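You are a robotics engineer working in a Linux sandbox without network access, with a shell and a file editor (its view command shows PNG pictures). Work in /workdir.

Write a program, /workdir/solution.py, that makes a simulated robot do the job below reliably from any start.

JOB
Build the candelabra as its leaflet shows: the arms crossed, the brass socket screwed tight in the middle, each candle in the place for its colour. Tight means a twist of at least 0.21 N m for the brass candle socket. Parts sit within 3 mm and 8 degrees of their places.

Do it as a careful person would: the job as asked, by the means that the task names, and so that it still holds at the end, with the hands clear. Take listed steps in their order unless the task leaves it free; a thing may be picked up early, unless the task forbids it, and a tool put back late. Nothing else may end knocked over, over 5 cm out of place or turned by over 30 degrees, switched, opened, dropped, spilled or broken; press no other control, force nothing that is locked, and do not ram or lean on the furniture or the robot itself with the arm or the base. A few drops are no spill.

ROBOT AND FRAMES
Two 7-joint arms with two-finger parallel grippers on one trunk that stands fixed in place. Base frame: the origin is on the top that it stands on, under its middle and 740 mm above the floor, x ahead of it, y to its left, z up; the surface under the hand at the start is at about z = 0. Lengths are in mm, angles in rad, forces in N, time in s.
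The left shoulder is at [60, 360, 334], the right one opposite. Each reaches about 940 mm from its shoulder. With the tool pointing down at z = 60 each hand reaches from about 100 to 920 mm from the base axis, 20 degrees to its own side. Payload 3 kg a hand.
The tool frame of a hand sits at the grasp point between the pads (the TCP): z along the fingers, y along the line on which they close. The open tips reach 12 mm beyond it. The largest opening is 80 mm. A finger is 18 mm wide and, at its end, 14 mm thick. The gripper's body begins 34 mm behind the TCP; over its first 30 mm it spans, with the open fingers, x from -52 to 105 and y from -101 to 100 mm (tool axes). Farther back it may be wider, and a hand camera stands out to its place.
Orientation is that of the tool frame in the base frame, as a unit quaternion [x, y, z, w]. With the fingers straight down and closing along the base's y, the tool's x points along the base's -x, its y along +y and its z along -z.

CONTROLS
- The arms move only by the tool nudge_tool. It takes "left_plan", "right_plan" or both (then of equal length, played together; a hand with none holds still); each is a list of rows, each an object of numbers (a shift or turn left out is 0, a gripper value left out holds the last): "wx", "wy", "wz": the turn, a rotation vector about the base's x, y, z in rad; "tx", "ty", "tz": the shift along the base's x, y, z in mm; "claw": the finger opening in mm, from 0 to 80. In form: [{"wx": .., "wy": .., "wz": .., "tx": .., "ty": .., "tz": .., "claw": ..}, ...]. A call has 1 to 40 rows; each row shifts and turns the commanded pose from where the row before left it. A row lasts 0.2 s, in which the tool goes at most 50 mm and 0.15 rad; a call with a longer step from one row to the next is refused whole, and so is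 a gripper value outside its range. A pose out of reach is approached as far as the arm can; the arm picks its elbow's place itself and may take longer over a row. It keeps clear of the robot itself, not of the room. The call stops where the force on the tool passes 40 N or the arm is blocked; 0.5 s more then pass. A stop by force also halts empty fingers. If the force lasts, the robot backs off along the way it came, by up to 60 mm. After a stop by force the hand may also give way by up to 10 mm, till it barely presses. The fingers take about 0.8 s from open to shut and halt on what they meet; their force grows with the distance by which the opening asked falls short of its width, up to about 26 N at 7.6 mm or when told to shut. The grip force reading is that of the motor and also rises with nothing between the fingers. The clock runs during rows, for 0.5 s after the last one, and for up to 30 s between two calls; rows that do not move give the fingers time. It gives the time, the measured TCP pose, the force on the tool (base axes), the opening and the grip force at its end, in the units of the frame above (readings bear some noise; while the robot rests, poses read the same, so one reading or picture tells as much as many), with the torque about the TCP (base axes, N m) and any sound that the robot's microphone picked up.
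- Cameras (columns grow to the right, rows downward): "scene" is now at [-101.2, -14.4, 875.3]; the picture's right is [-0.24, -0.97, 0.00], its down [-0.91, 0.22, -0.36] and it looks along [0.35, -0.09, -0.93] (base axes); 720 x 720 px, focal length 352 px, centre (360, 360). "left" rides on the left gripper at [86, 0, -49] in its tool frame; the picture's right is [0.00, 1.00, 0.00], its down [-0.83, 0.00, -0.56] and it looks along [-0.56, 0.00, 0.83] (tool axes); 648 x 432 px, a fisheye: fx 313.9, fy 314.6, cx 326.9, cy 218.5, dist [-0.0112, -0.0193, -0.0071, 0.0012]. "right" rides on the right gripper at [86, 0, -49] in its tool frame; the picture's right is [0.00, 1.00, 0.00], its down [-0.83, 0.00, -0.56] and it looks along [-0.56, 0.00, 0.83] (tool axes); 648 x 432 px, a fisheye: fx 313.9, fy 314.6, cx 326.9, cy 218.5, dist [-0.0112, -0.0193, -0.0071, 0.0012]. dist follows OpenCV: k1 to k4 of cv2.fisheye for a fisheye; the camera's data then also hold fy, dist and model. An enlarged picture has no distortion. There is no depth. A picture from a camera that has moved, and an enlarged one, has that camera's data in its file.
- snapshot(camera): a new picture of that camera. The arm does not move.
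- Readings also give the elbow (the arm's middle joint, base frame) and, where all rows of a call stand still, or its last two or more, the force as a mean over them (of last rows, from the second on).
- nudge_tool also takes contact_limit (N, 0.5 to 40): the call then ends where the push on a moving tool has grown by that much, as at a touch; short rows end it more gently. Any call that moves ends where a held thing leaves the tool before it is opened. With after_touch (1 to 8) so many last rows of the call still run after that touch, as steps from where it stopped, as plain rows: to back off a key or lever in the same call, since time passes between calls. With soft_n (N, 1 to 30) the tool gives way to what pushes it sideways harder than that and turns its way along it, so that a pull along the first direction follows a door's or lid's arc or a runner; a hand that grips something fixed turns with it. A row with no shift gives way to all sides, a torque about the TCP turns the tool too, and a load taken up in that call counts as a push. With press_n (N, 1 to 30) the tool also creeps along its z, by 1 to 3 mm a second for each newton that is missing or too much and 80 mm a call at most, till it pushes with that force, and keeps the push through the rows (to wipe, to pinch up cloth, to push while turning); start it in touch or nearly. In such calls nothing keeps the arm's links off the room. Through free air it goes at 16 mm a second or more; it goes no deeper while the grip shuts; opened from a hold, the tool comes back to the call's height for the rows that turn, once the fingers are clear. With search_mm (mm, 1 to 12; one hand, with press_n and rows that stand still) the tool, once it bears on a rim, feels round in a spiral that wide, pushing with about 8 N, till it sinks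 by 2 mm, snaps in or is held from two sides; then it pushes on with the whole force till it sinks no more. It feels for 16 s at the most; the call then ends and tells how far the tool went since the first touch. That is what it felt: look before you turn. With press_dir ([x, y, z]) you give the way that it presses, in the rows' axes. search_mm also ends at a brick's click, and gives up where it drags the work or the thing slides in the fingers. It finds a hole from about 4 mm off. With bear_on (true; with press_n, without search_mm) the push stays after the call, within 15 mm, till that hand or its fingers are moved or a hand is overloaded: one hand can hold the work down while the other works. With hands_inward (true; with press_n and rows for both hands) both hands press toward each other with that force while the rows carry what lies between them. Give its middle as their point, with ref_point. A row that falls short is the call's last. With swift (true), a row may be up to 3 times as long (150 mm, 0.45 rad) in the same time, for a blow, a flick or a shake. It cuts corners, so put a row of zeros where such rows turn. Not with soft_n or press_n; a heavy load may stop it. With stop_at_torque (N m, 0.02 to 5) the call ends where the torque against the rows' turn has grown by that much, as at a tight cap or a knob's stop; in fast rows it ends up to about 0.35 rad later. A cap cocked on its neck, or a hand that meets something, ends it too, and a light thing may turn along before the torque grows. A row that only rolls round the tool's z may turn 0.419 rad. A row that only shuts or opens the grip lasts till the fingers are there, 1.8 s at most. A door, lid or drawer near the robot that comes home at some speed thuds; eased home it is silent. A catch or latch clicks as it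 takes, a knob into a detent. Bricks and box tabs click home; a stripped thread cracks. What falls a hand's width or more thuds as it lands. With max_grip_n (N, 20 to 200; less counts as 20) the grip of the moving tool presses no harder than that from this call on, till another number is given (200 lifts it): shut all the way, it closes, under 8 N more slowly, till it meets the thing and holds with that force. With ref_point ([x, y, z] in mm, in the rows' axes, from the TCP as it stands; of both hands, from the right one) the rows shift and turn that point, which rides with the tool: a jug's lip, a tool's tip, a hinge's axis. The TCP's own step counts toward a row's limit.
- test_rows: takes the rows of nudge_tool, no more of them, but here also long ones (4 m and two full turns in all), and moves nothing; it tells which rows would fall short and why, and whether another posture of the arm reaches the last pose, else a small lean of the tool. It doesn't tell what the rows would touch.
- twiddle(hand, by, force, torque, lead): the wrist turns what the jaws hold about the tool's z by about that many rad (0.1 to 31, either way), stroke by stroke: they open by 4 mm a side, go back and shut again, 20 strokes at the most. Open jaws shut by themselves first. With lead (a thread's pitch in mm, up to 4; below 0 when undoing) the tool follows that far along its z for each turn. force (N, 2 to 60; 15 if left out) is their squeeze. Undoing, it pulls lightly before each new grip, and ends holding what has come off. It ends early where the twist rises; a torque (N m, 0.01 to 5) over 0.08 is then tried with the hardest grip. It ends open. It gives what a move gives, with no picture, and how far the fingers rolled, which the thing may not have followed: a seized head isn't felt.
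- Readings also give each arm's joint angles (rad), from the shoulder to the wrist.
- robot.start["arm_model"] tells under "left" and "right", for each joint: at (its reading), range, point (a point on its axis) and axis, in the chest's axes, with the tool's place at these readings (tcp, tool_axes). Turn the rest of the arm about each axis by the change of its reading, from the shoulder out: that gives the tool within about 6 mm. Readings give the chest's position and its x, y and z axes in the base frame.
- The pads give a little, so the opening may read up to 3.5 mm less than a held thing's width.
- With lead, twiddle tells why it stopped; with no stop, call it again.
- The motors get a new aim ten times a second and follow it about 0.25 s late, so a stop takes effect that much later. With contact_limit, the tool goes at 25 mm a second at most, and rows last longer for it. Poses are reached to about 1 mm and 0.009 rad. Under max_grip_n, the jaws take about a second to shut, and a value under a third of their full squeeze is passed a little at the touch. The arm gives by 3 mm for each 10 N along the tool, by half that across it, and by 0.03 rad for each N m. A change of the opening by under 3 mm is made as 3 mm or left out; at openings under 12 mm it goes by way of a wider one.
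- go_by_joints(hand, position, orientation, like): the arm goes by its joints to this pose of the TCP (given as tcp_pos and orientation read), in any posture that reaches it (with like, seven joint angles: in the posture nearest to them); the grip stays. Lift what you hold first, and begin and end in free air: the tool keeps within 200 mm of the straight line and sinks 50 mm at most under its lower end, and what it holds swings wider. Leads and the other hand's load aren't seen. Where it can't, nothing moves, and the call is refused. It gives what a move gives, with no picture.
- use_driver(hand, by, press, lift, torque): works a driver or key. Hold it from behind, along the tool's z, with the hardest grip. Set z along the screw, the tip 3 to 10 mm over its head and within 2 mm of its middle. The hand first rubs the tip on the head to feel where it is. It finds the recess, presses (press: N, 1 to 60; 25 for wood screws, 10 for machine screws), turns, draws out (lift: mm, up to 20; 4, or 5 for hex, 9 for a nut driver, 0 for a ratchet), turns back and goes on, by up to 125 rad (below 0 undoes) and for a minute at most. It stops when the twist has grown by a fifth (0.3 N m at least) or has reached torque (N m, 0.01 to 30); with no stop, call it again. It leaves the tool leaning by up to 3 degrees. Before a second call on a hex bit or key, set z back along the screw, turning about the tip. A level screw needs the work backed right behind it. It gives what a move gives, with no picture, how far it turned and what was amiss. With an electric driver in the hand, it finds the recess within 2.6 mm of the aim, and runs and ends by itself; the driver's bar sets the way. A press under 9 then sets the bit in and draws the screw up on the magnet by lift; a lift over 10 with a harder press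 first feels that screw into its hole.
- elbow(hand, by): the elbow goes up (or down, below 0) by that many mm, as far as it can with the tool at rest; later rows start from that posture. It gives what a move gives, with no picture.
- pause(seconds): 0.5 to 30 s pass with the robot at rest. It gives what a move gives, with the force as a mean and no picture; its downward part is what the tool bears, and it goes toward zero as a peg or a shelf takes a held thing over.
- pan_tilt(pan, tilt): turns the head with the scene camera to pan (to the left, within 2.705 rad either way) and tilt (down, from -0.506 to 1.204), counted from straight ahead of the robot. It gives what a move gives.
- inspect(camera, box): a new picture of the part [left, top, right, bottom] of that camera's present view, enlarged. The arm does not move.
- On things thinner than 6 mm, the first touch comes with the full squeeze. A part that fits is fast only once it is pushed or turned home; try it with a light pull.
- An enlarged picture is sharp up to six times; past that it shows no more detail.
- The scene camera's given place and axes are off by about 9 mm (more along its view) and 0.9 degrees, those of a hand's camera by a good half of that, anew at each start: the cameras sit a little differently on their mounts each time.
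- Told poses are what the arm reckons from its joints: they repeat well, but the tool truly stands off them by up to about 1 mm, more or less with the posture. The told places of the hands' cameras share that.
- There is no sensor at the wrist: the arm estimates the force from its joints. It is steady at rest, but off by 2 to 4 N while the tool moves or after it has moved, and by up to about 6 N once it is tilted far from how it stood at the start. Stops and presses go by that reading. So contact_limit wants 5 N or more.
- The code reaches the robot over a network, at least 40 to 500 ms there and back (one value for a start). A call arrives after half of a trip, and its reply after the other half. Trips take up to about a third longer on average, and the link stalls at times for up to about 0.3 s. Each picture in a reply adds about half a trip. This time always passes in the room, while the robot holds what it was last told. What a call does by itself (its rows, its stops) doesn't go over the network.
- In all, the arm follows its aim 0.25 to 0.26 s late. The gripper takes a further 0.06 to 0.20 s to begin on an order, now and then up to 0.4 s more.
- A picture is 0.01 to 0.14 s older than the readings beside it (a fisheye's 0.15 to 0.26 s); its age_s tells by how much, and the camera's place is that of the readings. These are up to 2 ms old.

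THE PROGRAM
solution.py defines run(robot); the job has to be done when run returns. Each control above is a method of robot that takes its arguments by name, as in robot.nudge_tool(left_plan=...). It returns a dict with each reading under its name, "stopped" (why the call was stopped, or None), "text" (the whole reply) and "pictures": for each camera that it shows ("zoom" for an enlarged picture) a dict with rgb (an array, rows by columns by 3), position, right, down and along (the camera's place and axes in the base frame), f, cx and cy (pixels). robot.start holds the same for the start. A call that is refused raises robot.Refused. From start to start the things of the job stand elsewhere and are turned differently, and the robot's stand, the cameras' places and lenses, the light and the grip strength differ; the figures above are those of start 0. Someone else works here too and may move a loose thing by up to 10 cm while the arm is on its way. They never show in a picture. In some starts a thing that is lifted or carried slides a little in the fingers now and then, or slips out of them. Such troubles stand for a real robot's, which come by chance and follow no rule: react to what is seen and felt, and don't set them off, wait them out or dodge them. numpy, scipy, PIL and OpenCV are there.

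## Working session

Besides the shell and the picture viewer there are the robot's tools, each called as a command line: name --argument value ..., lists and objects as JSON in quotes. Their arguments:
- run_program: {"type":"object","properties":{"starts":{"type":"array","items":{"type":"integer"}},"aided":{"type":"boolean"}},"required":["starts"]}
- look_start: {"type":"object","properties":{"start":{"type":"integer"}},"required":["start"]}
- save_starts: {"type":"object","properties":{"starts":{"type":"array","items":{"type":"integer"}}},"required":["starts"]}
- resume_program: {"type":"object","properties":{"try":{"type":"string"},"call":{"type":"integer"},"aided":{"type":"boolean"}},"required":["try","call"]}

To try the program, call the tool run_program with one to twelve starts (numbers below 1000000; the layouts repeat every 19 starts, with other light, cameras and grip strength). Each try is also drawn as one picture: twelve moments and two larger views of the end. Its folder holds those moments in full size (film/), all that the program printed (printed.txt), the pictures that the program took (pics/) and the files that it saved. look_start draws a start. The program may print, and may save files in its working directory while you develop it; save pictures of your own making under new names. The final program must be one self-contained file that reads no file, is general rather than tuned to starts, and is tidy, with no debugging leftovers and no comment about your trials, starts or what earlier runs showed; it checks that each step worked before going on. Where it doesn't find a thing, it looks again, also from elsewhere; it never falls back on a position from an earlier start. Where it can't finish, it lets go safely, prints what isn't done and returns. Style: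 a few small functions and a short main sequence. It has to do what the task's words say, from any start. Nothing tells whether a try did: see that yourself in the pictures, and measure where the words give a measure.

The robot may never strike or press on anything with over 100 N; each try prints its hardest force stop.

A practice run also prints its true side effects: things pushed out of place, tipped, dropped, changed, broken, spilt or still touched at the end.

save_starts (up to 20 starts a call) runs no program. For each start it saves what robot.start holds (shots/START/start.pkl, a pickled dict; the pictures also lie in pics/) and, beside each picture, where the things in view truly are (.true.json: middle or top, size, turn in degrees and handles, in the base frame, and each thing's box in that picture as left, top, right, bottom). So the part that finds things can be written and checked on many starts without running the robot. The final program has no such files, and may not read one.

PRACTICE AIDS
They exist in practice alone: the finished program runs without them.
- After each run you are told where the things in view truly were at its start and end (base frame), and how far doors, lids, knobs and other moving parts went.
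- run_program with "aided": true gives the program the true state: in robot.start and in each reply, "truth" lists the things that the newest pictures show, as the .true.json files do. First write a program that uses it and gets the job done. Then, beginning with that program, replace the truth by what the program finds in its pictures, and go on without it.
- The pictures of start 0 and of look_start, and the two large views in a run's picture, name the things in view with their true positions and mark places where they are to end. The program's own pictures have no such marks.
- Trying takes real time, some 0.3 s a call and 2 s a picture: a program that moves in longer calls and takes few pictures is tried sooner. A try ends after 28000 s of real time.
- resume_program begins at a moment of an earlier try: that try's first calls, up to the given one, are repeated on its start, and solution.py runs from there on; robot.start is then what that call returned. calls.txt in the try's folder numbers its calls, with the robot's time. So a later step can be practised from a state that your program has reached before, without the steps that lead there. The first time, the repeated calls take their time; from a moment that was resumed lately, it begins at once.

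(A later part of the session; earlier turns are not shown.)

```bash
cd /workdir; wc -l src/*; cat src/a_head* src/b_shapes* src/c_vision*
```

```text
   95 src/a_head.py
  113 src/b_shapes.py
  146 src/c_vision.py
  151 src/d_arms.py
  133 src/e_hand.py
  102 src/f_parts.py
  363 src/g_cell.py
  228 src/h_work.py
  214 src/i_survey.py
   34 src/j_calibrate.py
  142 src/k_main.py
 1721 total
"""Builds the candelabra of the leaflet with two arms and their hand cameras.

Lengths are in mm, angles in rad. A pose is a 4 x 4 matrix in the base frame.
"""
from collections import Counter
from copy import copy
from dataclasses import dataclass
from itertools import accumulate, chain as concatenated, islice, product

import cv2
import numpy as np
from numpy.linalg import inv, norm
from scipy.optimize import least_squares
from scipy.sparse.csgraph import dijkstra
from scipy.spatial.distance import cdist
from scipy.spatial.transform import Rotation


class Setback(Exception):
    """A step went wrong in a way that another try may mend."""


# ---------------------------------------------------------------- geometry

def pose(at=(0, 0, 0), axes=np.eye(3)):
    result = np.eye(4)
    result[:3, :3], result[:3, 3] = axes, at
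    return result


def turn(vector):
    return Rotation.from_rotvec(vector).as_matrix()


def about(axis, angle):
    """Rotation matrices about x (0), y (1) or z (2), for one angle or many."""
    i, j = (axis + 1) % 3, (axis + 2) % 3
    result = np.zeros(np.shape(angle) + (3, 3))
    result[..., axis, axis] = 1
    result[..., i, i] = result[..., j, j] = np.cos(angle)
    result[..., j, i], result[..., i, j] = np.sin(angle), -np.sin(angle)
    return result


def upright(at, yaw=0.0):
    return pose(at, about(2, yaw))


def shifted(frame, by):
    return pose(frame[:3, 3] + by, frame[:3, :3])


def raised(frame, by):
    return shifted(frame, (0, 0, by))


def rolled(frame, by):
    return pose(frame[:3, 3], about(2, by) @ frame[:3, :3])


def carry(frame, points):
    return np.asarray(points) @ frame[:3, :3].T + frame[:3, 3]


def yaw_of(frame):
    return bearing(frame[:, 0])


def bearing(vector):
    return np.arctan2(vector[1], vector[0])


def lean_of(frame):
    return np.arccos(np.clip(frame[2, 2], -1, 1))


def unit(vectors):
    return vectors / np.maximum(norm(vectors, axis=-1, keepdims=True), 1e-9)


def difference(start, end):
    """The shift and the rotation vector that take one pose to another."""
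    return np.r_[end[:3, 3] - start[:3, 3], Rotation.from_matrix(end[:3, :3] @ start[:3, :3].T).as_rotvec()]


def label(frame):
    return (np.round(frame, 2) + 0.0).tobytes()


def grid(reach, step):
    """Offsets on a lattice; reach and step hold one value for each axis."""
    axes = [s * np.arange(-round(r / s), round(r / s) + 1) for r, s in np.broadcast(reach, step)]
    return np.stack(np.meshgrid(*axes), -1).reshape(-1, len(axes))


# ---------------------------------------------------------------- shapes of the parts

def ring(radius, z):
    """Points and tangents of a level circle."""
    angle = np.linspace(0, 2 * np.pi, int(np.clip(4 * radius, 24, 60)), endpoint=False)
    c, s = np.cos(angle), np.sin(angle)
    return np.c_[radius * c, radius * s, z + 0 * c], np.c_[-s, c, 0 * c]


def line(start, end):
    count = int(np.clip(norm(end - start), 8, 30))
    return np.linspace(start, end, count + 4)[2:-2], np.tile(unit(end - start), (count, 1))


def joined(edges):
    return tuple(map(np.vstack, zip(*edges)))


class Turned:
    """A round solid. Outside and bore are profiles of (radius, height); rims are its sharp circles."""

    def __init__(self, outside, rims, bore=((0, 0),)):
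        self.outside, self.bore = np.array(outside, float).T, np.array(bore, float).T
        self.rims = joined([ring(*rim) for rim in rims])

    def holds(self, points):
        radius, z = norm(points[..., :2], axis=-1), points[..., 2]
        outer = np.interp(z, *self.outside[::-1], left=0, right=0)
        return (radius < outer - 0.15) & (radius > np.interp(z, *self.bore[::-1]) - 0.01)

    def edges(self, eye):
        """The rims, and the outline where the lines of sight graze the solid."""
        z = np.linspace(*self.outside[1, [0, -1]], 26)[1:-1]
        below, radius, above = (np.interp(z + dz, *self.outside[::-1]) for dz in (-0.01, 0, 0.01))
        slope = (above - below) / 0.02
        cosine = (radius + slope * (eye[2] - z)) / max(norm(eye[:2]), 1e-6)
        z, radius, slope, cosine = (np.tile(v[abs(cosine) < 1], 2) for v in (z, radius, slope, cosine))
        angle = np.arctan2(eye[1], eye[0]) + np.arccos(cosine) * np.repeat([1, -1], len(z) // 2)
        points = np.c_[radius * np.cos(angle), radius * np.sin(angle), z]
        tangents = unit(np.cross(np.c_[np.cos(angle), np.sin(angle), -slope], eye - points))
        return joined([self.rims, (points, tangents)])


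class Block:
    """A box around the z axis. Only the edges of its top are looked for."""

    def __init__(self, length, width, bottom, top):
        self.low, self.high = np.array([-length / 2, -width / 2, bottom]), np.array([length / 2, width / 2, top])
        corners = self.high * np.array([(1, 1, 1), (-1, 1, 1), (-1, -1, 1), (1, -1, 1)])
        self.lines = joined(map(line, corners, np.roll(corners, 1, 0)))

    def holds(self, points):
        return ((points > self.low + 0.05) & (points < self.high - 0.05)).all(-1)

    def edges(self, eye):
        return self.lines


class Sheet:
    """A leaning sheet that stands on the y axis. Its bottom edge and the lower part of its sides are looked for."""

    def __init__(self, width, slant):
        left = np.array([0, width / 2, 0])
        self.lines = joined([line(left, 0 * left), line(-left, 0 * left), line(left, left + slant / 2), line(-left, slant / 2 - left)])

    def holds(self, points):
        return np.zeros(points.shape[:-1], bool)

    def edges(self, eye):
        return self.lines


class Compound:
    """Solids in a row, each given with its place along x."""

    def __init__(self, *pieces):
        self.pieces = [(solid, np.array([x, 0, 0])) for solid, x in pieces]

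    def holds(self, points):
        return np.any([solid.holds(points - at) for solid, at in self.pieces], 0)

    def edges(self, eye):
        found = [(solid.edges(eye - at), at) for solid, at in self.pieces]
        return joined([(points + at, tangents) for (points, tangents), at in found])


def socket_shape(cup, mouth):
    return Turned([(11.5, 0), (11.5, 3), (8, 6), (8, 11), (cup - 0.9, 15), (cup, 19), (cup, 36.3), (cup + 1, 38.5), (cup + 1, 40)],
                  [(11.5, 0), (11.5, 3), (8, 6), (4.2, 0), (cup - 0.9, 15), (cup + 1, 40), (mouth, 40)],
                  [(4.2, 0), (4.2, 14), (0, 14.1), (0, 18), (mouth - 1, 18.1), (mouth - 1, 38), (mouth, 40)])


def bead_shape(face, belly, height):
    z = np.linspace(0, height, 13)
    radius = np.sqrt(belly ** 2 - (belly ** 2 - face ** 2) * (2 * z / height - 1) ** 2)
    return Turned(np.c_[radius, z], product((face, 6.33), (0, height)), [(6.33, 0)])


def arm_shape(reach):
    return Compound((HUB, 0), (Block(9.7, 9.7, 5, 9), 0), (Block(2 * reach, 10.6, 0, 8.3), 0), (ARM_END, reach), (ARM_END, -reach))


BASE = Turned([(54.7, 0), (54.7, 5.7), (46, 11), (44.2, 13.6), (20, 22), (14, 26), (15, 29.5)], [(54.7, 5.7), (44.25, 13.6), (15, 29.5)])
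THREAD = Turned([(3.98, 120), (3.98, 132.3), (3, 134)], [(3, 134)])
HUB = Turned([(13.96, 0), (13.96, 9)], [(13.96, 0), (13.96, 9)])
PIN = Turned([(3.96, 3), (3.96, 14.3), (2.8, 16)], [(2.8, 16)])
ARM_END = Turned([(12, 0), (12, 8.2), (11.3, 9), (3.96, 9.01), (3.96, 23.3), (2.8, 25)], [(11.9, 0), (11.55, 8.6), (2.8, 25)])
DISH = Turned([(22.9, 0), (22.9, 9)], [(22.92, 9), (21.57, 9), (4.54, 3)], [(4.5, 0), (4.5, 3), (21.6, 3.5), (21.6, 9)])
RING = Turned([(11.9, 0), (11.9, 11.5), (11.45, 12)], [(11.87, 0.2), (11.44, 12), (6.81, 12)], [(6.4, 11.5), (6.81, 12)])
TAPER = Turned([(10.5, 0), (10.5, 78), (4, 89), (0.6, 90), (0.6, 98)], [(10.5, 0), (10.5, 78)])
STEM = Compound((Block(8.82, 8.82, 29.5, 119.5), 0), (THREAD, 0))
SLANT = np.array([160, 0, 277])
LEAFLET = Sheet(425, SLANT)
# ---------------------------------------------------------------- fitting shapes to pictures

class View:
    """A picture with its camera; mount is the camera's true pose in its told one."""

    def __init__(self, picture, mount):
        axes = np.column_stack([picture['right'], picture['down'], picture['along']])
        self.told = pose(picture['position'], Rotation.from_matrix(axes).as_matrix())
        self.frame = self.told @ mount
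        self.eye = self.frame[:3, 3]
        self.rgb = picture['rgb']
        self.focus = np.array([picture['f'], picture.get('fy', picture['f'])])
        self.centre = np.array([picture['cx'], picture['cy']])
        self.fisheye = picture['dist'] if picture.get('model') == 'fisheye' else None
        self.blurs = {}
        self.cover = np.zeros((0, 4))

    def bent(self, angle):
        """Distance from the picture's centre, in focal lengths, of a ray at this angle."""
        if self.fisheye is None:
            return np.tan(np.minimum(angle, 1.5))
        return angle * (1 + sum(k * angle ** (2 * n + 2) for n, k in enumerate(self.fisheye)))

    def project(self, points):
        local = (points - self.eye) @ self.frame[:3, :3]
        if self.fisheye is None:
            return self.centre + self.focus * local[..., :2] / np.maximum(local[..., 2:], 1)
        angle = np.arctan2(norm(local[..., :2], axis=-1, keepdims=True), local[..., 2:])
        return self.centre + self.focus * unit(local[..., :2]) * self.bent(np.minimum(angle, 1.35))

    def rays(self, pixels):
        flat = (pixels - self.centre) / self.focus
        angles = np.linspace(0, 1.35, 2000)
        angle = np.interp(norm(flat, axis=-1, keepdims=True), self.bent(angles), angles)
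        return np.concatenate([unit(flat) * np.sin(angle), np.cos(angle)], -1) @ self.frame[:3, :3].T

    def on_level(self, pixels, z):
        rays = self.rays(pixels)
        return self.eye + rays * (z - self.eye[2]) / np.minimum(rays[..., 2:], -0.02)

    def shows(self, pixels):
        return ((pixels > 2) & (pixels < np.array(self.rgb.shape[1::-1]) - 3)).all(-1)

    def covered(self, points):
        """Marks the points that lie in or behind a ball of the cover."""
        rays, centres = unit(points - self.eye), self.cover[:, :3] - self.eye
        depth = np.clip(rays @ centres.T, 0, norm(points - self.eye, axis=1, keepdims=True))
        return (norm(depth[..., None] * rays[:, None] - centres, axis=2) < self.cover[:, 3]).any(1)

    def pixels_per_mm(self, point):
        return self.focus[0] / norm(point - self.eye)

    def edge_map(self, blur):
        """The structure tensor (xx, xy, yy) of the colours, scaled to the height of a step."""
        blur = round(max(blur, 0.8), 1)
        if blur not in self.blurs:
            smooth = cv2.GaussianBlur(self.rgb.astype(np.float32), (0, 0), blur) * (1.25 * np.hypot(blur, 0.8))
            dx, dy = (cv2.Sobel(smooth, -1, a, 1 - a, ksize=1) for a in (1, 0))
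            self.blurs[blur] = np.dstack([(a * b).mean(2) for a, b in ((dx, dx), (dx, dy), (dy, dy))])
        return self.blurs[blur]

    def contrast(self, pixels, normals, blur):
        """Height of the step in colour across the normals, less that along them."""
        maps = pixels.astype(np.float32)
        xx, xy, yy = cv2.split(cv2.remap(self.edge_map(blur), maps, None, cv2.INTER_LINEAR))
        nx, ny = normals[..., 0], normals[..., 1]
        across = np.maximum(xx * nx * nx + 2 * xy * nx * ny + yy * ny * ny, 0)
        return np.maximum(np.sqrt(across) - 1.5 * np.sqrt(np.maximum(xx + yy - across, 0)), 0)


def model_edges(shape, frame, view):
    """The shape's edges that the view shows: points, tangents, pixels and normals in the picture."""
    eye = carry(inv(frame), view.eye)
    points, tangents = shape.edges(eye)
    hidden = shape.holds(points[:, None] + np.geomspace(0.6, 90, 24)[:, None] * unit(eye - points)[:, None]).any(1)
    points, tangents = carry(frame, points[~hidden]), tangents[~hidden] @ frame[:3, :3].T
    pixels = view.project(points)
    along = unit(view.project(points + 0.01 * tangents) - pixels)
    keep = view.shows(pixels) & ~view.covered(points)
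    return points[keep], tangents[keep], pixels[keep], along[keep, ::-1] * (1, -1)


def likely_poses(shape, frames, view, offsets, blur_mm, count):
    """The few shifted frames whose edges fall best on edges of the picture."""
    peaks = []
    for frame in frames:
        points, _, _, normals = model_edges(shape, frame, view)
        if len(points) < 12:
            continue
        every = slice(None, None, len(points) // 120 + 1)
        blur = blur_mm * view.pixels_per_mm(frame[:3, 3])
        contrast = np.vstack([view.contrast(view.project(points[every] + some[:, None]), normals[every], blur)
                              for some in np.array_split(offsets, len(offsets) // 4000 + 1)])
        score = (contrast / (contrast + 15)).mean(1)
        for _ in range(count):
            best = score.argmax()
            peaks.append((score[best], shifted(frame, offsets[best])))
            score[norm(offsets - offsets[best], axis=1) <= 3 * blur_mm] = -1
    return [frame for score, frame in sorted(peaks, key=lambda peak: -peak[0])[:count] if score > 0]


def edge_residuals(shape, frame, view, window):
    """For each model edge: its distance from the nearest strong edge, and how a move changes that."""
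    points, tangents, pixels, normals = model_edges(shape, frame, view)
    if not len(points):
        return np.zeros(0), np.zeros((0, 6))
    scale = view.pixels_per_mm(frame[:3, 3])
    width = max(window * scale, 2)
    steps = np.linspace(-width, width, 25)
    contrast = view.contrast(pixels[:, None] + steps[:, None] * normals[:, None], normals[:, None], 0.12 * scale)
    before, here, after = contrast[:, :-2], contrast[:, 1:-1], contrast[:, 2:]
    merit = np.sqrt(here) * np.exp(-(steps[1:-1] / width) ** 2) * ((here >= before) & (here >= after) & (here > 6))
    pick = np.arange(len(points)), merit.argmax(1)
    bend = np.minimum(before - 2 * here + after, -1e-6)[pick]
    found = steps[pick[1] + 1] + (steps[1] - steps[0]) * np.clip(0.5 * (before - after)[pick] / bend, -1, 1)
    planes = unit(np.cross(view.rays(pixels + found[:, None] * normals), tangents))
    distance = np.where(merit[pick] > 0, ((points - view.eye) * planes).sum(1), 99)
    return distance, np.hstack([planes, np.cross(points - frame[:3, 3], planes)])


def refine(shape, frame, views, slack, axes=np.eye(3), coarse=()):
    """Moves the frame till its edges fit. Slack tells how far it may shift along and turn about the axes."""
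    freedom = np.kron(np.eye(2), axes) * slack
    grain = max(1.0, 4 / min(view.pixels_per_mm(frame[:3, 3]) for view in views))
    moved, weight = np.zeros(6), np.zeros(1)
    for window in grain * np.array([*coarse, 0.9, 0.7, 0.5, 0.4, 0.4]):
        distance, slope = map(np.concatenate, zip(*(edge_residuals(shape, frame, v, window) for v in views)))
        if len(distance) < 12:
            return frame, 0.0
        slope, step = slope @ freedom, np.zeros(6)
        for _ in range(3):
            weight = 1 / (1 + ((distance + slope @ step) / (0.4 * window)) ** 2) ** 2
            trust = weight / 0.3 ** 2
            step = -np.linalg.solve((slope.T * trust) @ slope + np.eye(6), slope.T @ (trust * distance) + moved)
        moved += step
        change = freedom @ step
        frame = pose(frame[:3, 3] + change[:3], turn(change[3:]) @ frame[:3, :3])
    return frame, weight.mean()


def fit(shape, frames, view, offsets, slack, axes=np.eye(3), blur_mm=0.4, coarse=()):
    """Searches the offsets from the frames for the shape. Gives its pose and the share of its edges seen."""
    found = [refine(shape, frame, [view], slack, axes, coarse) for frame in likely_poses(shape, frames, view, offsets, blur_mm, 3)]
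    return max(found, key=lambda result: result[1], default=(frames[0], 0.0))
```

```bash
cd /workdir; cat src/d_arms* src/e_hand* src/f_parts*
```

```text
# ---------------------------------------------------------------- the arms and the room they need

SIDES = {'right': -1, 'left': 1}
LOWEST = np.array([-2.862, -1.728, -2.862, 0.105, -2.862, -0.576, -3.648])
HIGHEST = np.array([2.862, 1.728, 2.862, 3.037, 2.862, 3.124, 2.077])
PARKED = np.array([-0.95, -0.5, 0, 2.35, 0, 0.3, 0])
CROSSROADS = np.array([(swing, 0, 0, 2.0, 0, 1.15, roll) for swing in (-0.9, 0, 0.9) for roll in (-2, 0)])
SHOULDER, UPPER_ARM, FOREARM, WRIST = np.array([(60, -360, 334), (82.5, 0, 316), (-82.5, 0, 384), (-88, 0, 207)])


def chain(start, end, radius, count):
    """Balls in a row. Bodies are given as balls: x, y, z and radius."""
    return np.c_[np.linspace(start, end, count), np.full(count, radius)]


def placed(frame, balls):
    centres = balls[:, :3] @ np.swapaxes(frame[..., :3, :3], -1, -2) + frame[..., None, :3, 3]
    return np.concatenate([centres, np.broadcast_to(balls[:, 3:], centres.shape[:-1] + (1,))], -1)


def clearance(balls, obstacles):
    """The least gap to the obstacles, for one body or for each of many."""
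    flat = balls.reshape(-1, 4)
    gaps = (cdist(flat[:, :3], obstacles[:, :3]) - obstacles[:, 3]).min(1) - flat[:, 3]
    return gaps.reshape(balls.shape[:-1]).min(-1)


FAR = 1e7
TABLE = np.array([(300, 0, -FAR, FAR)])
TRUNK = np.vstack([chain((0, 0, 20), (0, 0, 800), 42, 22), [(40, 0, 80, 42)]]
                  + [chain((60, y, 30), (60, y, 250), 76, 6) for y in (-360, 360)]
                  + [chain((-20, y - 30, 40), (-20, y + 30, 40), 85, 2) for y in (-360, 360)]
                  + [chain((85, y - 35, -15), (85, y + 35, -15), 50, 3) for y in (-360, 360)])
COLUMNS = {side: chain((62, 354 * sign, 30), (62, 354 * sign, 334), 76, 11) for side, sign in SIDES.items()}
PALM = np.vstack([chain((0, -87, -51), (0, 87, -51), 17, 13), chain((0, -78, -82), (0, 78, -82), 28, 7),
                  [(94, 0, -65, 21), (60, 0, -84, 14), (0, 60, -140, 32), (0, -60, -140, 32)],
                  chain((-42, -7, -56), (-42, 7, -56), 13, 2), [(-38, 0, -76, 20)],
                  chain((0, 0, -140), (0, 0, -215), 48, 3)])


def fingers(gap):
    return np.array([(0, side * (gap / 2 + out), z, radius) for side in (-1, 1)
                     for out, z, radius in ((7, 5, 10), (8, -7, 11), (16, -24, 13))])


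def pointing(heading, tilt=0.0):
    """Tool axes: the camera looks toward the heading, and the fingers lean that way by the tilt."""
    return about(2, heading) @ about(1, -tilt) @ np.diag([-1, 1, -1])


def forward(side, q):
    """The tool's pose and the arm's balls for one set of joint angles or for many."""
    mirror = np.array([1, -SIDES[side], 1])
    turns = list(accumulate((about(axis, q[..., n]) for n, axis in enumerate((2, 1, 2, 1, 2, 1, 2))), np.matmul))
    elbow = SHOULDER + turns[2] @ UPPER_ARM
    wrist = elbow + turns[3] @ FOREARM
    tool = np.zeros(q.shape[:-1] + (4, 4)) + np.eye(4)
    tool[..., :3, :3], tool[..., :3, 3] = turns[6] * np.outer(mirror, mirror), (wrist + turns[5] @ WRIST) * mirror
    links = [(elbow, 95), (wrist, 60), (wrist + 75 * turns[5][..., 1], 50), (wrist - 75 * turns[5][..., 1], 50)]
    links += [(wrist + turns[3] @ (0, 0, -back), 72) for back in (110, 200, 290)]
    links += [(SHOULDER + turns[2] @ (0, 0, up), 85) for up in (110, 220)]
    return tool, np.stack([np.insert(centre * mirror, 3, radius, -1) for centre, radius in links], -2)


def inverse(side, tool):
    """All joint angles that reach a tool pose, in fine steps of the last joint."""
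    mirror = np.array([1, -SIDES[side], 1])
    q7 = np.arange(LOWEST[6], HIGHEST[6], 0.02)
    hand = tool[:3, :3] * np.outer(mirror, mirror) @ about(2, -q7)
    span = tool[:3, 3] * mirror - hand @ WRIST - SHOULDER
    upper, fore = norm(UPPER_ARM), norm(FOREARM)
    with np.errstate(invalid='ignore'):
        q4 = np.arccos(((span ** 2).sum(1) - upper ** 2 - fore ** 2) / (2 * upper * fore))
        q4 += np.arctan2(UPPER_ARM[0], UPPER_ARM[2]) - np.arctan2(FOREARM[0], FOREARM[2])
        in_forearm, in_hand = about(1, -q4) @ UPPER_ARM + FOREARM, np.einsum('nji,nj->ni', hand, span)
        roll = np.arcsin(-in_hand[:, 1] / in_forearm[:, 0])
    found = []
    for q5, sign in product((roll, np.pi - roll), (1, -1)):
        q6 = np.arctan2(in_forearm[:, 0] * np.cos(q5), in_forearm[:, 2]) - np.arctan2(in_hand[:, 0], in_hand[:, 2])
        arm = hand @ about(1, -q6) @ about(2, -q5) @ about(1, -q4)
        found.append(np.c_[np.arctan2(sign * arm[:, 1, 2], sign * arm[:, 0, 2]), sign * np.arccos(np.clip(arm[:, 2, 2], -1, 1)),
                           np.arctan2(sign * arm[:, 2, 1], -sign * arm[:, 2, 0]), q4, q5, q6, q7])
    q = (np.vstack(found) - LOWEST) % (2 * np.pi) + LOWEST
    return q[((q > LOWEST + 0.04) & (q < HIGHEST - 0.04)).all(1)]


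def own_room(side, tool, arm):
    """How far the wrist and the palm stay outside the margins that the robot keeps around its bases."""
    palm = clearance(placed(tool, PALM), np.vstack(list(COLUMNS.values())))
    return np.minimum(clearance(arm[..., 1:2, :], COLUMNS[side]) - 94, palm - 22)


def posture(side, tool, obstacles, near=None):
    """The easiest clear joint angles for a tool pose, with their strain; infinite strain if there are none."""
    q = inverse(side, tool)[::2]
    if len(q):
        arm = forward(side, q)[1]
        room = own_room(side, tool, arm)
        strain = 5 * np.maximum(0.35 - np.minimum(q - LOWEST, HIGHEST - q), 0).sum(1) + 0.1 * np.maximum(20 - room, 0)
        strain += 0.4 * abs(q[:, [2, 4]]).sum(1) + 0.1 * abs(q[:, 6]) + 3 * np.maximum(1 - q[:, 3], 0)
        order = np.argsort(strain if near is None else strain + 2 * abs(q - near).sum(1))
        few = order[((room > -15) & (arm[:, 0, 2] > 330))[order]][:24:2]
        for n in few[clearance(arm[few], obstacles) > 8] if len(few) else ():
            return q[n], strain[n]
    return None, np.inf


def retreats(side, q, direction, obstacles):
    """The postures on the way as the tool backs off along a line."""
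    tool = forward(side, q)[0]
    for far in (50, 110, 180, 280):
        q = posture(side, shifted(tool, far * unit(direction)), obstacles, q)[0]
        if q is None:
            return
        yield q


def shortest(stops, tolls, room):
    """The quickest way over the stops from the first to the second on which there is room, or None."""
    need = np.minimum(room(stops) - 3, 20)
    lengths = cdist(stops, stops, 'chebyshev') + tolls + tolls[:, None]
    while True:
        before, way = dijkstra(lengths, indices=0, return_predecessors=True)[1], [1]
        while way[0] > 0:
            way.insert(0, before[way[0]])
        if way[0] < 0:
            return None
        for a, b in zip(way, way[1:]):
            if (room(np.linspace(stops[a], stops[b], int(lengths[a, b] / 0.07))) < need[[a, b]].min(0)).any():
                lengths[a, b] = lengths[b, a] = 0
                break
        else:
            return stops[way]


def route(side, start, goal, obstacles, load):
    """A clear way between two postures, as postures between which the joints go straight, or None."""
    def room(q):
        tool, arm = forward(side, q)
        body = np.concatenate([arm, placed(tool, np.vstack([PALM, load]))], -2)
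        return np.stack([clearance(body, obstacles), own_room(side, tool, arm) + 10], -1)

    chance, usual = np.random.default_rng(0), [start, goal, *CROSSROADS[room(CROSSROADS).min(1) > 8]]
    for directions in np.array([[(0, 0, 4), (4, 0, 3)], [(3, 3, 3), (3, -3, 3)], [(0, 4, 3), (0, -4, 3)], [(2, 0, 4), (4, 0, 1)]]):
        usual += [q for end, direction in product((start, goal), directions)
                  for q in retreats(side, end, direction, obstacles) if room(q).min() > 8]
        detours = np.clip(chance.choice(usual, 60) + chance.normal(0, 0.4, (60, 7)), LOWEST + 0.2, HIGHEST - 0.2)
        stops = np.vstack([usual, detours[room(detours).min(1) > 25]])
        way = shortest(stops, np.where(np.arange(len(stops)) < len(usual), 0.3, 1.5), room)
        if way is not None:
            return way
# ---------------------------------------------------------------- a hand

def row(step):
    return dict(zip(('tx', 'ty', 'tz', 'wx', 'wy', 'wz'), map(float, step)))


class Hand:
    """One arm with its gripper and its camera."""

    def __init__(self, robot, side):
        self.robot, self.side = robot, side
        self.shoulder = SHOULDER * (1, -SIDES[side], 1)
        self.read(robot.start)
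        self.aim, self.hover = self.tool, 0
        self.lens = robot.start['pictures'][side]
        self.camera = inv(self.tool) @ View(self.lens, np.eye(4)).told
        self.mount = np.eye(4)
        self.part = self.hold = None
        self.verdicts = {}

    def read(self, reply):
        at, turned, self.joints, self.force, self.torque, self.gap = (
            np.array(reply['%s_%s' % (self.side, name)]) for name in
            ('tcp_pos', 'orientation', 'joint angles', 'ft_force', 'wrist_torque', 'finger_gap'))
        self.tool = pose(at, Rotation.from_quat(turned).as_matrix())

    def call(self, control, **arguments):
        reply = getattr(self.robot, control)(**arguments)
        self.read(reply)
        reply['stopped'] = reply['stopped'] or 'out of reach' in reply['text']
        if reply['stopped']:
            self.aim = self.tool
        if self.part and (self.gap < 0.6 * self.part.kind.width or 'left the tool' in reply['text']):
            kind, self.part = self.part.kind, None
            self.jaws(kind.width + 12)
            raise Setback('the %s slipped out of the fingers' % kind.name)
        return reply

    def nudge(self, rows, **options):
        return self.call('nudge_tool', **{self.side + '_plan': rows}, **options)['stopped']

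    def follow(self, poses, step=25, rest=0, **options):
        """Goes straight from pose to pose, step mm a row. Tells whether it came through without a stop."""
        rows = []
        for goal in poses:
            way, self.aim = difference(self.aim, goal), goal
            count = int(min(max(norm(way[:3]) / step, norm(way[3:]) / min(step / 150, 0.14)) + 1, 36))
            rows += [row(way / count)] * count
        rows += [{'tx': 0}] * rest
        return not any(self.nudge(rows[n:n + 40], **options) for n in range(0, len(rows), 40))

    def glide(self, goal, step=25, rest=0, **options):
        return self.follow([goal], step, rest, **options)

    def probe(self, depth, step, limit):
        """Goes straight down till the push has grown by the limit. Tells whether it went the whole depth."""
        start = self.aim
        through = self.glide(raised(start, -depth), step, contact_limit=limit)
        self.aim = raised(start, -depth if through else (self.tool - start)[2, 3])
        return through

    def feel_in(self, push):
        """Feels round for the hole while the held part bears on its rim."""
        self.nudge([{'tx': 0}] * 2, press_n=push, search_mm=3)
        self.aim = self.tool

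    def lift(self):
        """Goes straight up to the height from which the hand came down."""
        if self.aim[2, 3] < self.hover - 1:
            self.glide(raised(self.aim, self.hover - self.aim[2, 3]), 15)

    def go(self, q, goal):
        """Asks the robot to go to a pose by its joints. Tells whether it agreed."""
        try:
            self.call('go_by_joints', hand=self.side, position=goal[:3, 3].tolist(), like=q.tolist(),
                      orientation=Rotation.from_matrix(goal[:3, :3]).as_quat().tolist())
        except self.robot.Refused:
            return False
        return True

    def swing(self, start, end, goal=None):
        """Goes from posture to posture, in stages so short that the tool keeps near the straight line."""
        poses = forward(self.side, np.linspace(start, end, 15))[0]
        path, goal = poses[:, :3, 3], poses[-1] if goal is None else goal
        bowed = norm(path - np.linspace(path[0], path[-1], 15), axis=1).max() > 150 or path[:, 2].min() < path[[0, -1], 2].min() - 35
        if bowed or not self.go(end, goal):
            if bowed or abs(end - start).max() > 0.5:
                self.swing(start, (start + end) / 2)
                return self.swing((start + end) / 2, end, goal)
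            self.follow([poses[7], goal], 30)
        if norm(self.tool - goal) > 10:
            self.aim = self.tool
            raise Setback('the %s arm did not get through' % self.side)
        self.aim = goal

    def reaches(self, tool):
        """Asks the robot whether any posture of this arm reaches a pose."""
        if label(tool) not in self.verdicts:
            reply = self.robot.test_rows(**{self.side + '_plan': [row(difference(self.aim, tool))]})
            self.verdicts[label(tool)] = 'no clear posture' not in reply['text']
        return self.verdicts[label(tool)]

    def jaws(self, opening, **options):
        self.nudge([{'claw': float(np.clip(opening, 0, 80))}], **options)

    def rest(self, seconds=0.5):
        self.call('pause', seconds=seconds)

    def overview(self):
        return View(self.robot.snapshot(camera=self.side)['pictures'][self.side], self.mount)

    def look(self, point, radius):
        """An enlarged view of the ball around a point."""
        lens = View(self.lens, self.mount)
        local = carry(lens.frame @ inv(self.tool @ self.camera @ self.mount), point)
        half = np.clip(radius * lens.pixels_per_mm(local), 54, 200)
        x, y = np.clip(lens.project(local), half, np.array(lens.rgb.shape[1::-1]) - half)
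        reply = self.robot.inspect(camera=self.side, box=[int(x - half), int(y - half), int(x + half), int(y + half)])
        return View(reply['pictures']['zoom'], self.mount)

    def load(self):
        """The fingers and what they hold, as balls in the tool frame."""
        return np.vstack([fingers(self.gap)] + ([placed(self.hold, self.part.kind.balls)] if self.part else []))

    def body(self, joints=None):
        tool, arm = forward(self.side, self.joints if joints is None else joints)
        return np.vstack([arm, np.r_[self.shoulder, 125], placed(tool, np.vstack([PALM, self.load()]))])

    def heading_to(self, point):
        return bearing(point - self.shoulder)

    def parked(self):
        return norm(self.tool - forward(self.side, PARKED)[0]) < 15
# ---------------------------------------------------------------- the parts and the leaflet's steps

@dataclass(eq=False)
class Kind:
    name: str
    shape: object
    balls: np.ndarray
    height: float
    width: float        # between the fingers
    grip: float         # height on the part of the pads' middle
    tint: tuple         # shares of red, green and blue
    keyed: bool = False


@dataclass(eq=False)
class Part:
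    kind: Kind
    frame: np.ndarray
    seat: object = None
    vetted: bool = False    # known to stay in easy reach

    def balls(self):
        return placed(self.frame, self.kind.balls)

    def lies(self):
        return bool(lean_of(self.frame) > 0.6)

    def on_side(self):
        return bool(0.6 < lean_of(self.frame) < 2.6)

    def middle(self):
        return carry(self.frame, (0, 0, self.kind.height / 2))


@dataclass(eq=False)
class Seat:
    """A part's place in the frame of the foot, and the peg or cup that takes it."""
    kind: Kind
    place: np.ndarray
    peg: object
    level: float        # height of the place over the peg's origin
    entry: float        # height of the peg's top over the place
    drop: float = 0.0   # how far the part has to slide by itself, since the peg would meet the palm
    thread: float = 0.0  # how far it has to be screwed down
    arm: object = None  # the seat of the arm that carries this one


SILVER, BRASS, WOOD = (0.34, 0.33, 0.33), (0.44, 0.36, 0.2), (0.47, 0.29, 0.24)


def post(low, high, radius, count):
    return chain((0, 0, low), (0, 0, high), radius, count)


def arm_kind(name, reach):
    ends = [(x, 0, z, radius) for x in (-reach, reach) for z, radius in ((4, 13), (19, 6))]
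    balls = np.vstack([chain((-reach, 0, 4), (reach, 0, 4), 7, reach // 6), ends, [(0, 0, 2, 14)]])
    return Kind(name, arm_shape(reach), balls, 9, 28, 11, SILVER, True)


def candle_kind(colour, tint):
    return Kind(colour + ' candle', TAPER, post(8, 86, 11, 8), 90, 21, 67, tint)


FOOT = Kind('foot', Compound((BASE, 0), (STEM, 0)),
            np.vstack([post(35, 128, 6.5, 13), [(0, 0, 5, 26)], np.insert(ring(38, 0)[0][::6], 3, 19, 1)]), 134, 9, 106, SILVER, True)
LONG_BEAD = Kind('long bead', bead_shape(10.55, 12.95, 34), post(10, 24, 14, 3), 34, 26, 21, WOOD)
ROUND_BEAD = Kind('round bead', bead_shape(10.12, 16.41, 26), post(13, 13, 17, 1), 26, 33, 15, WOOD)
ARMS = LONG_ARM, SHORT_ARM = arm_kind('long arm', 100), arm_kind('short arm', 68)
COLLAR = Kind('brass collar', RING, post(6, 6, 13.5, 1), 12, 24, 11, BRASS)
PAN = Kind('drip pan', DISH, np.insert(ring(15, 3)[0][::8], 3, 10, 1), 9, 46, 11, SILVER)
BRASS_SOCKET = Kind('brass socket', socket_shape(15, 11.85), post(10, 29, 17, 3), 40, 30, 26, BRASS)
SILVER_SOCKET = Kind('silver socket', socket_shape(13.75, 11.85), post(10, 29, 16, 3), 40, 27.5, 26, SILVER)
CANDLES = RED, CREAM, ORANGE = (candle_kind('red', (0.6, 0.2, 0.2)), candle_kind('cream', (0.36, 0.34, 0.3)),
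                                candle_kind('orange', (0.58, 0.29, 0.13)))
RACK = Kind('rack', Block(230, 48, 0, 26), np.vstack([chain((-104, y, 13), (104, y, 13), 16, 13) for y in (-12, 12)]), 26, 48, 13, (0.42, 0.32, 0.26), True)


def rests(kind):
    """The poses about the origin in which a kind of part can rest on the table."""
    rolls = [(0, 0)] + [(np.pi / 2, kind.width / 2)] * (kind not in (FOOT, RACK))
    rolls += [(np.pi, kind.height)] * (kind in (PAN, BRASS_SOCKET, SILVER_SOCKET)) + [(2.18, 16.6)] * (kind in ARMS)
    return [pose((0, np.sin(roll) * kind.height / 2, level), about(0, roll)) for roll, level in rolls]


def leaflet_steps():
    """The seats in the leaflet's order. The long arm lies along x and the short one along y."""
    steps, z, palm = [], 29.9, 33
    for kind in (LONG_BEAD, LONG_ARM, ROUND_BEAD, SHORT_ARM, COLLAR, PAN, BRASS_SOCKET):
        place = upright((0, 0, z), np.pi / 2 * (kind is SHORT_ARM))
        drop = max(FOOT.height - z - kind.grip - palm, 0)
        steps.append(Seat(kind, place, FOOT.shape, z, FOOT.height - z, drop, 5 * (kind is BRASS_SOCKET)))
        z += 3 if kind is PAN else kind.height
    ends = [(arm, arm.place @ pose((x, 0, 0))) for arm, reach in ((steps[1], 100), (steps[3], 68)) for x in (reach, -reach)]
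    steps += [Seat(PAN, raised(end, 9), ARM_END, 9, 16, arm=arm) for arm, end in ends]
    steps += [Seat(SILVER_SOCKET, raised(end, 12), Compound((DISH, 0), (PIN, 0)), 3, 13, arm=arm) for arm, end in ends]
    cups = [(RED, steps[6]), (CREAM, steps[-2]), (CREAM, steps[-1]), (ORANGE, steps[-4]), (ORANGE, steps[-3])]
    return steps + [Seat(kind, raised(cup.place, 18), cup.kind.shape, 18, 22, arm=cup.arm) for kind, cup in cups]


STEPS = leaflet_steps()
KINDS = list(dict.fromkeys([FOOT, RACK] + [seat.kind for seat in STEPS]))
```

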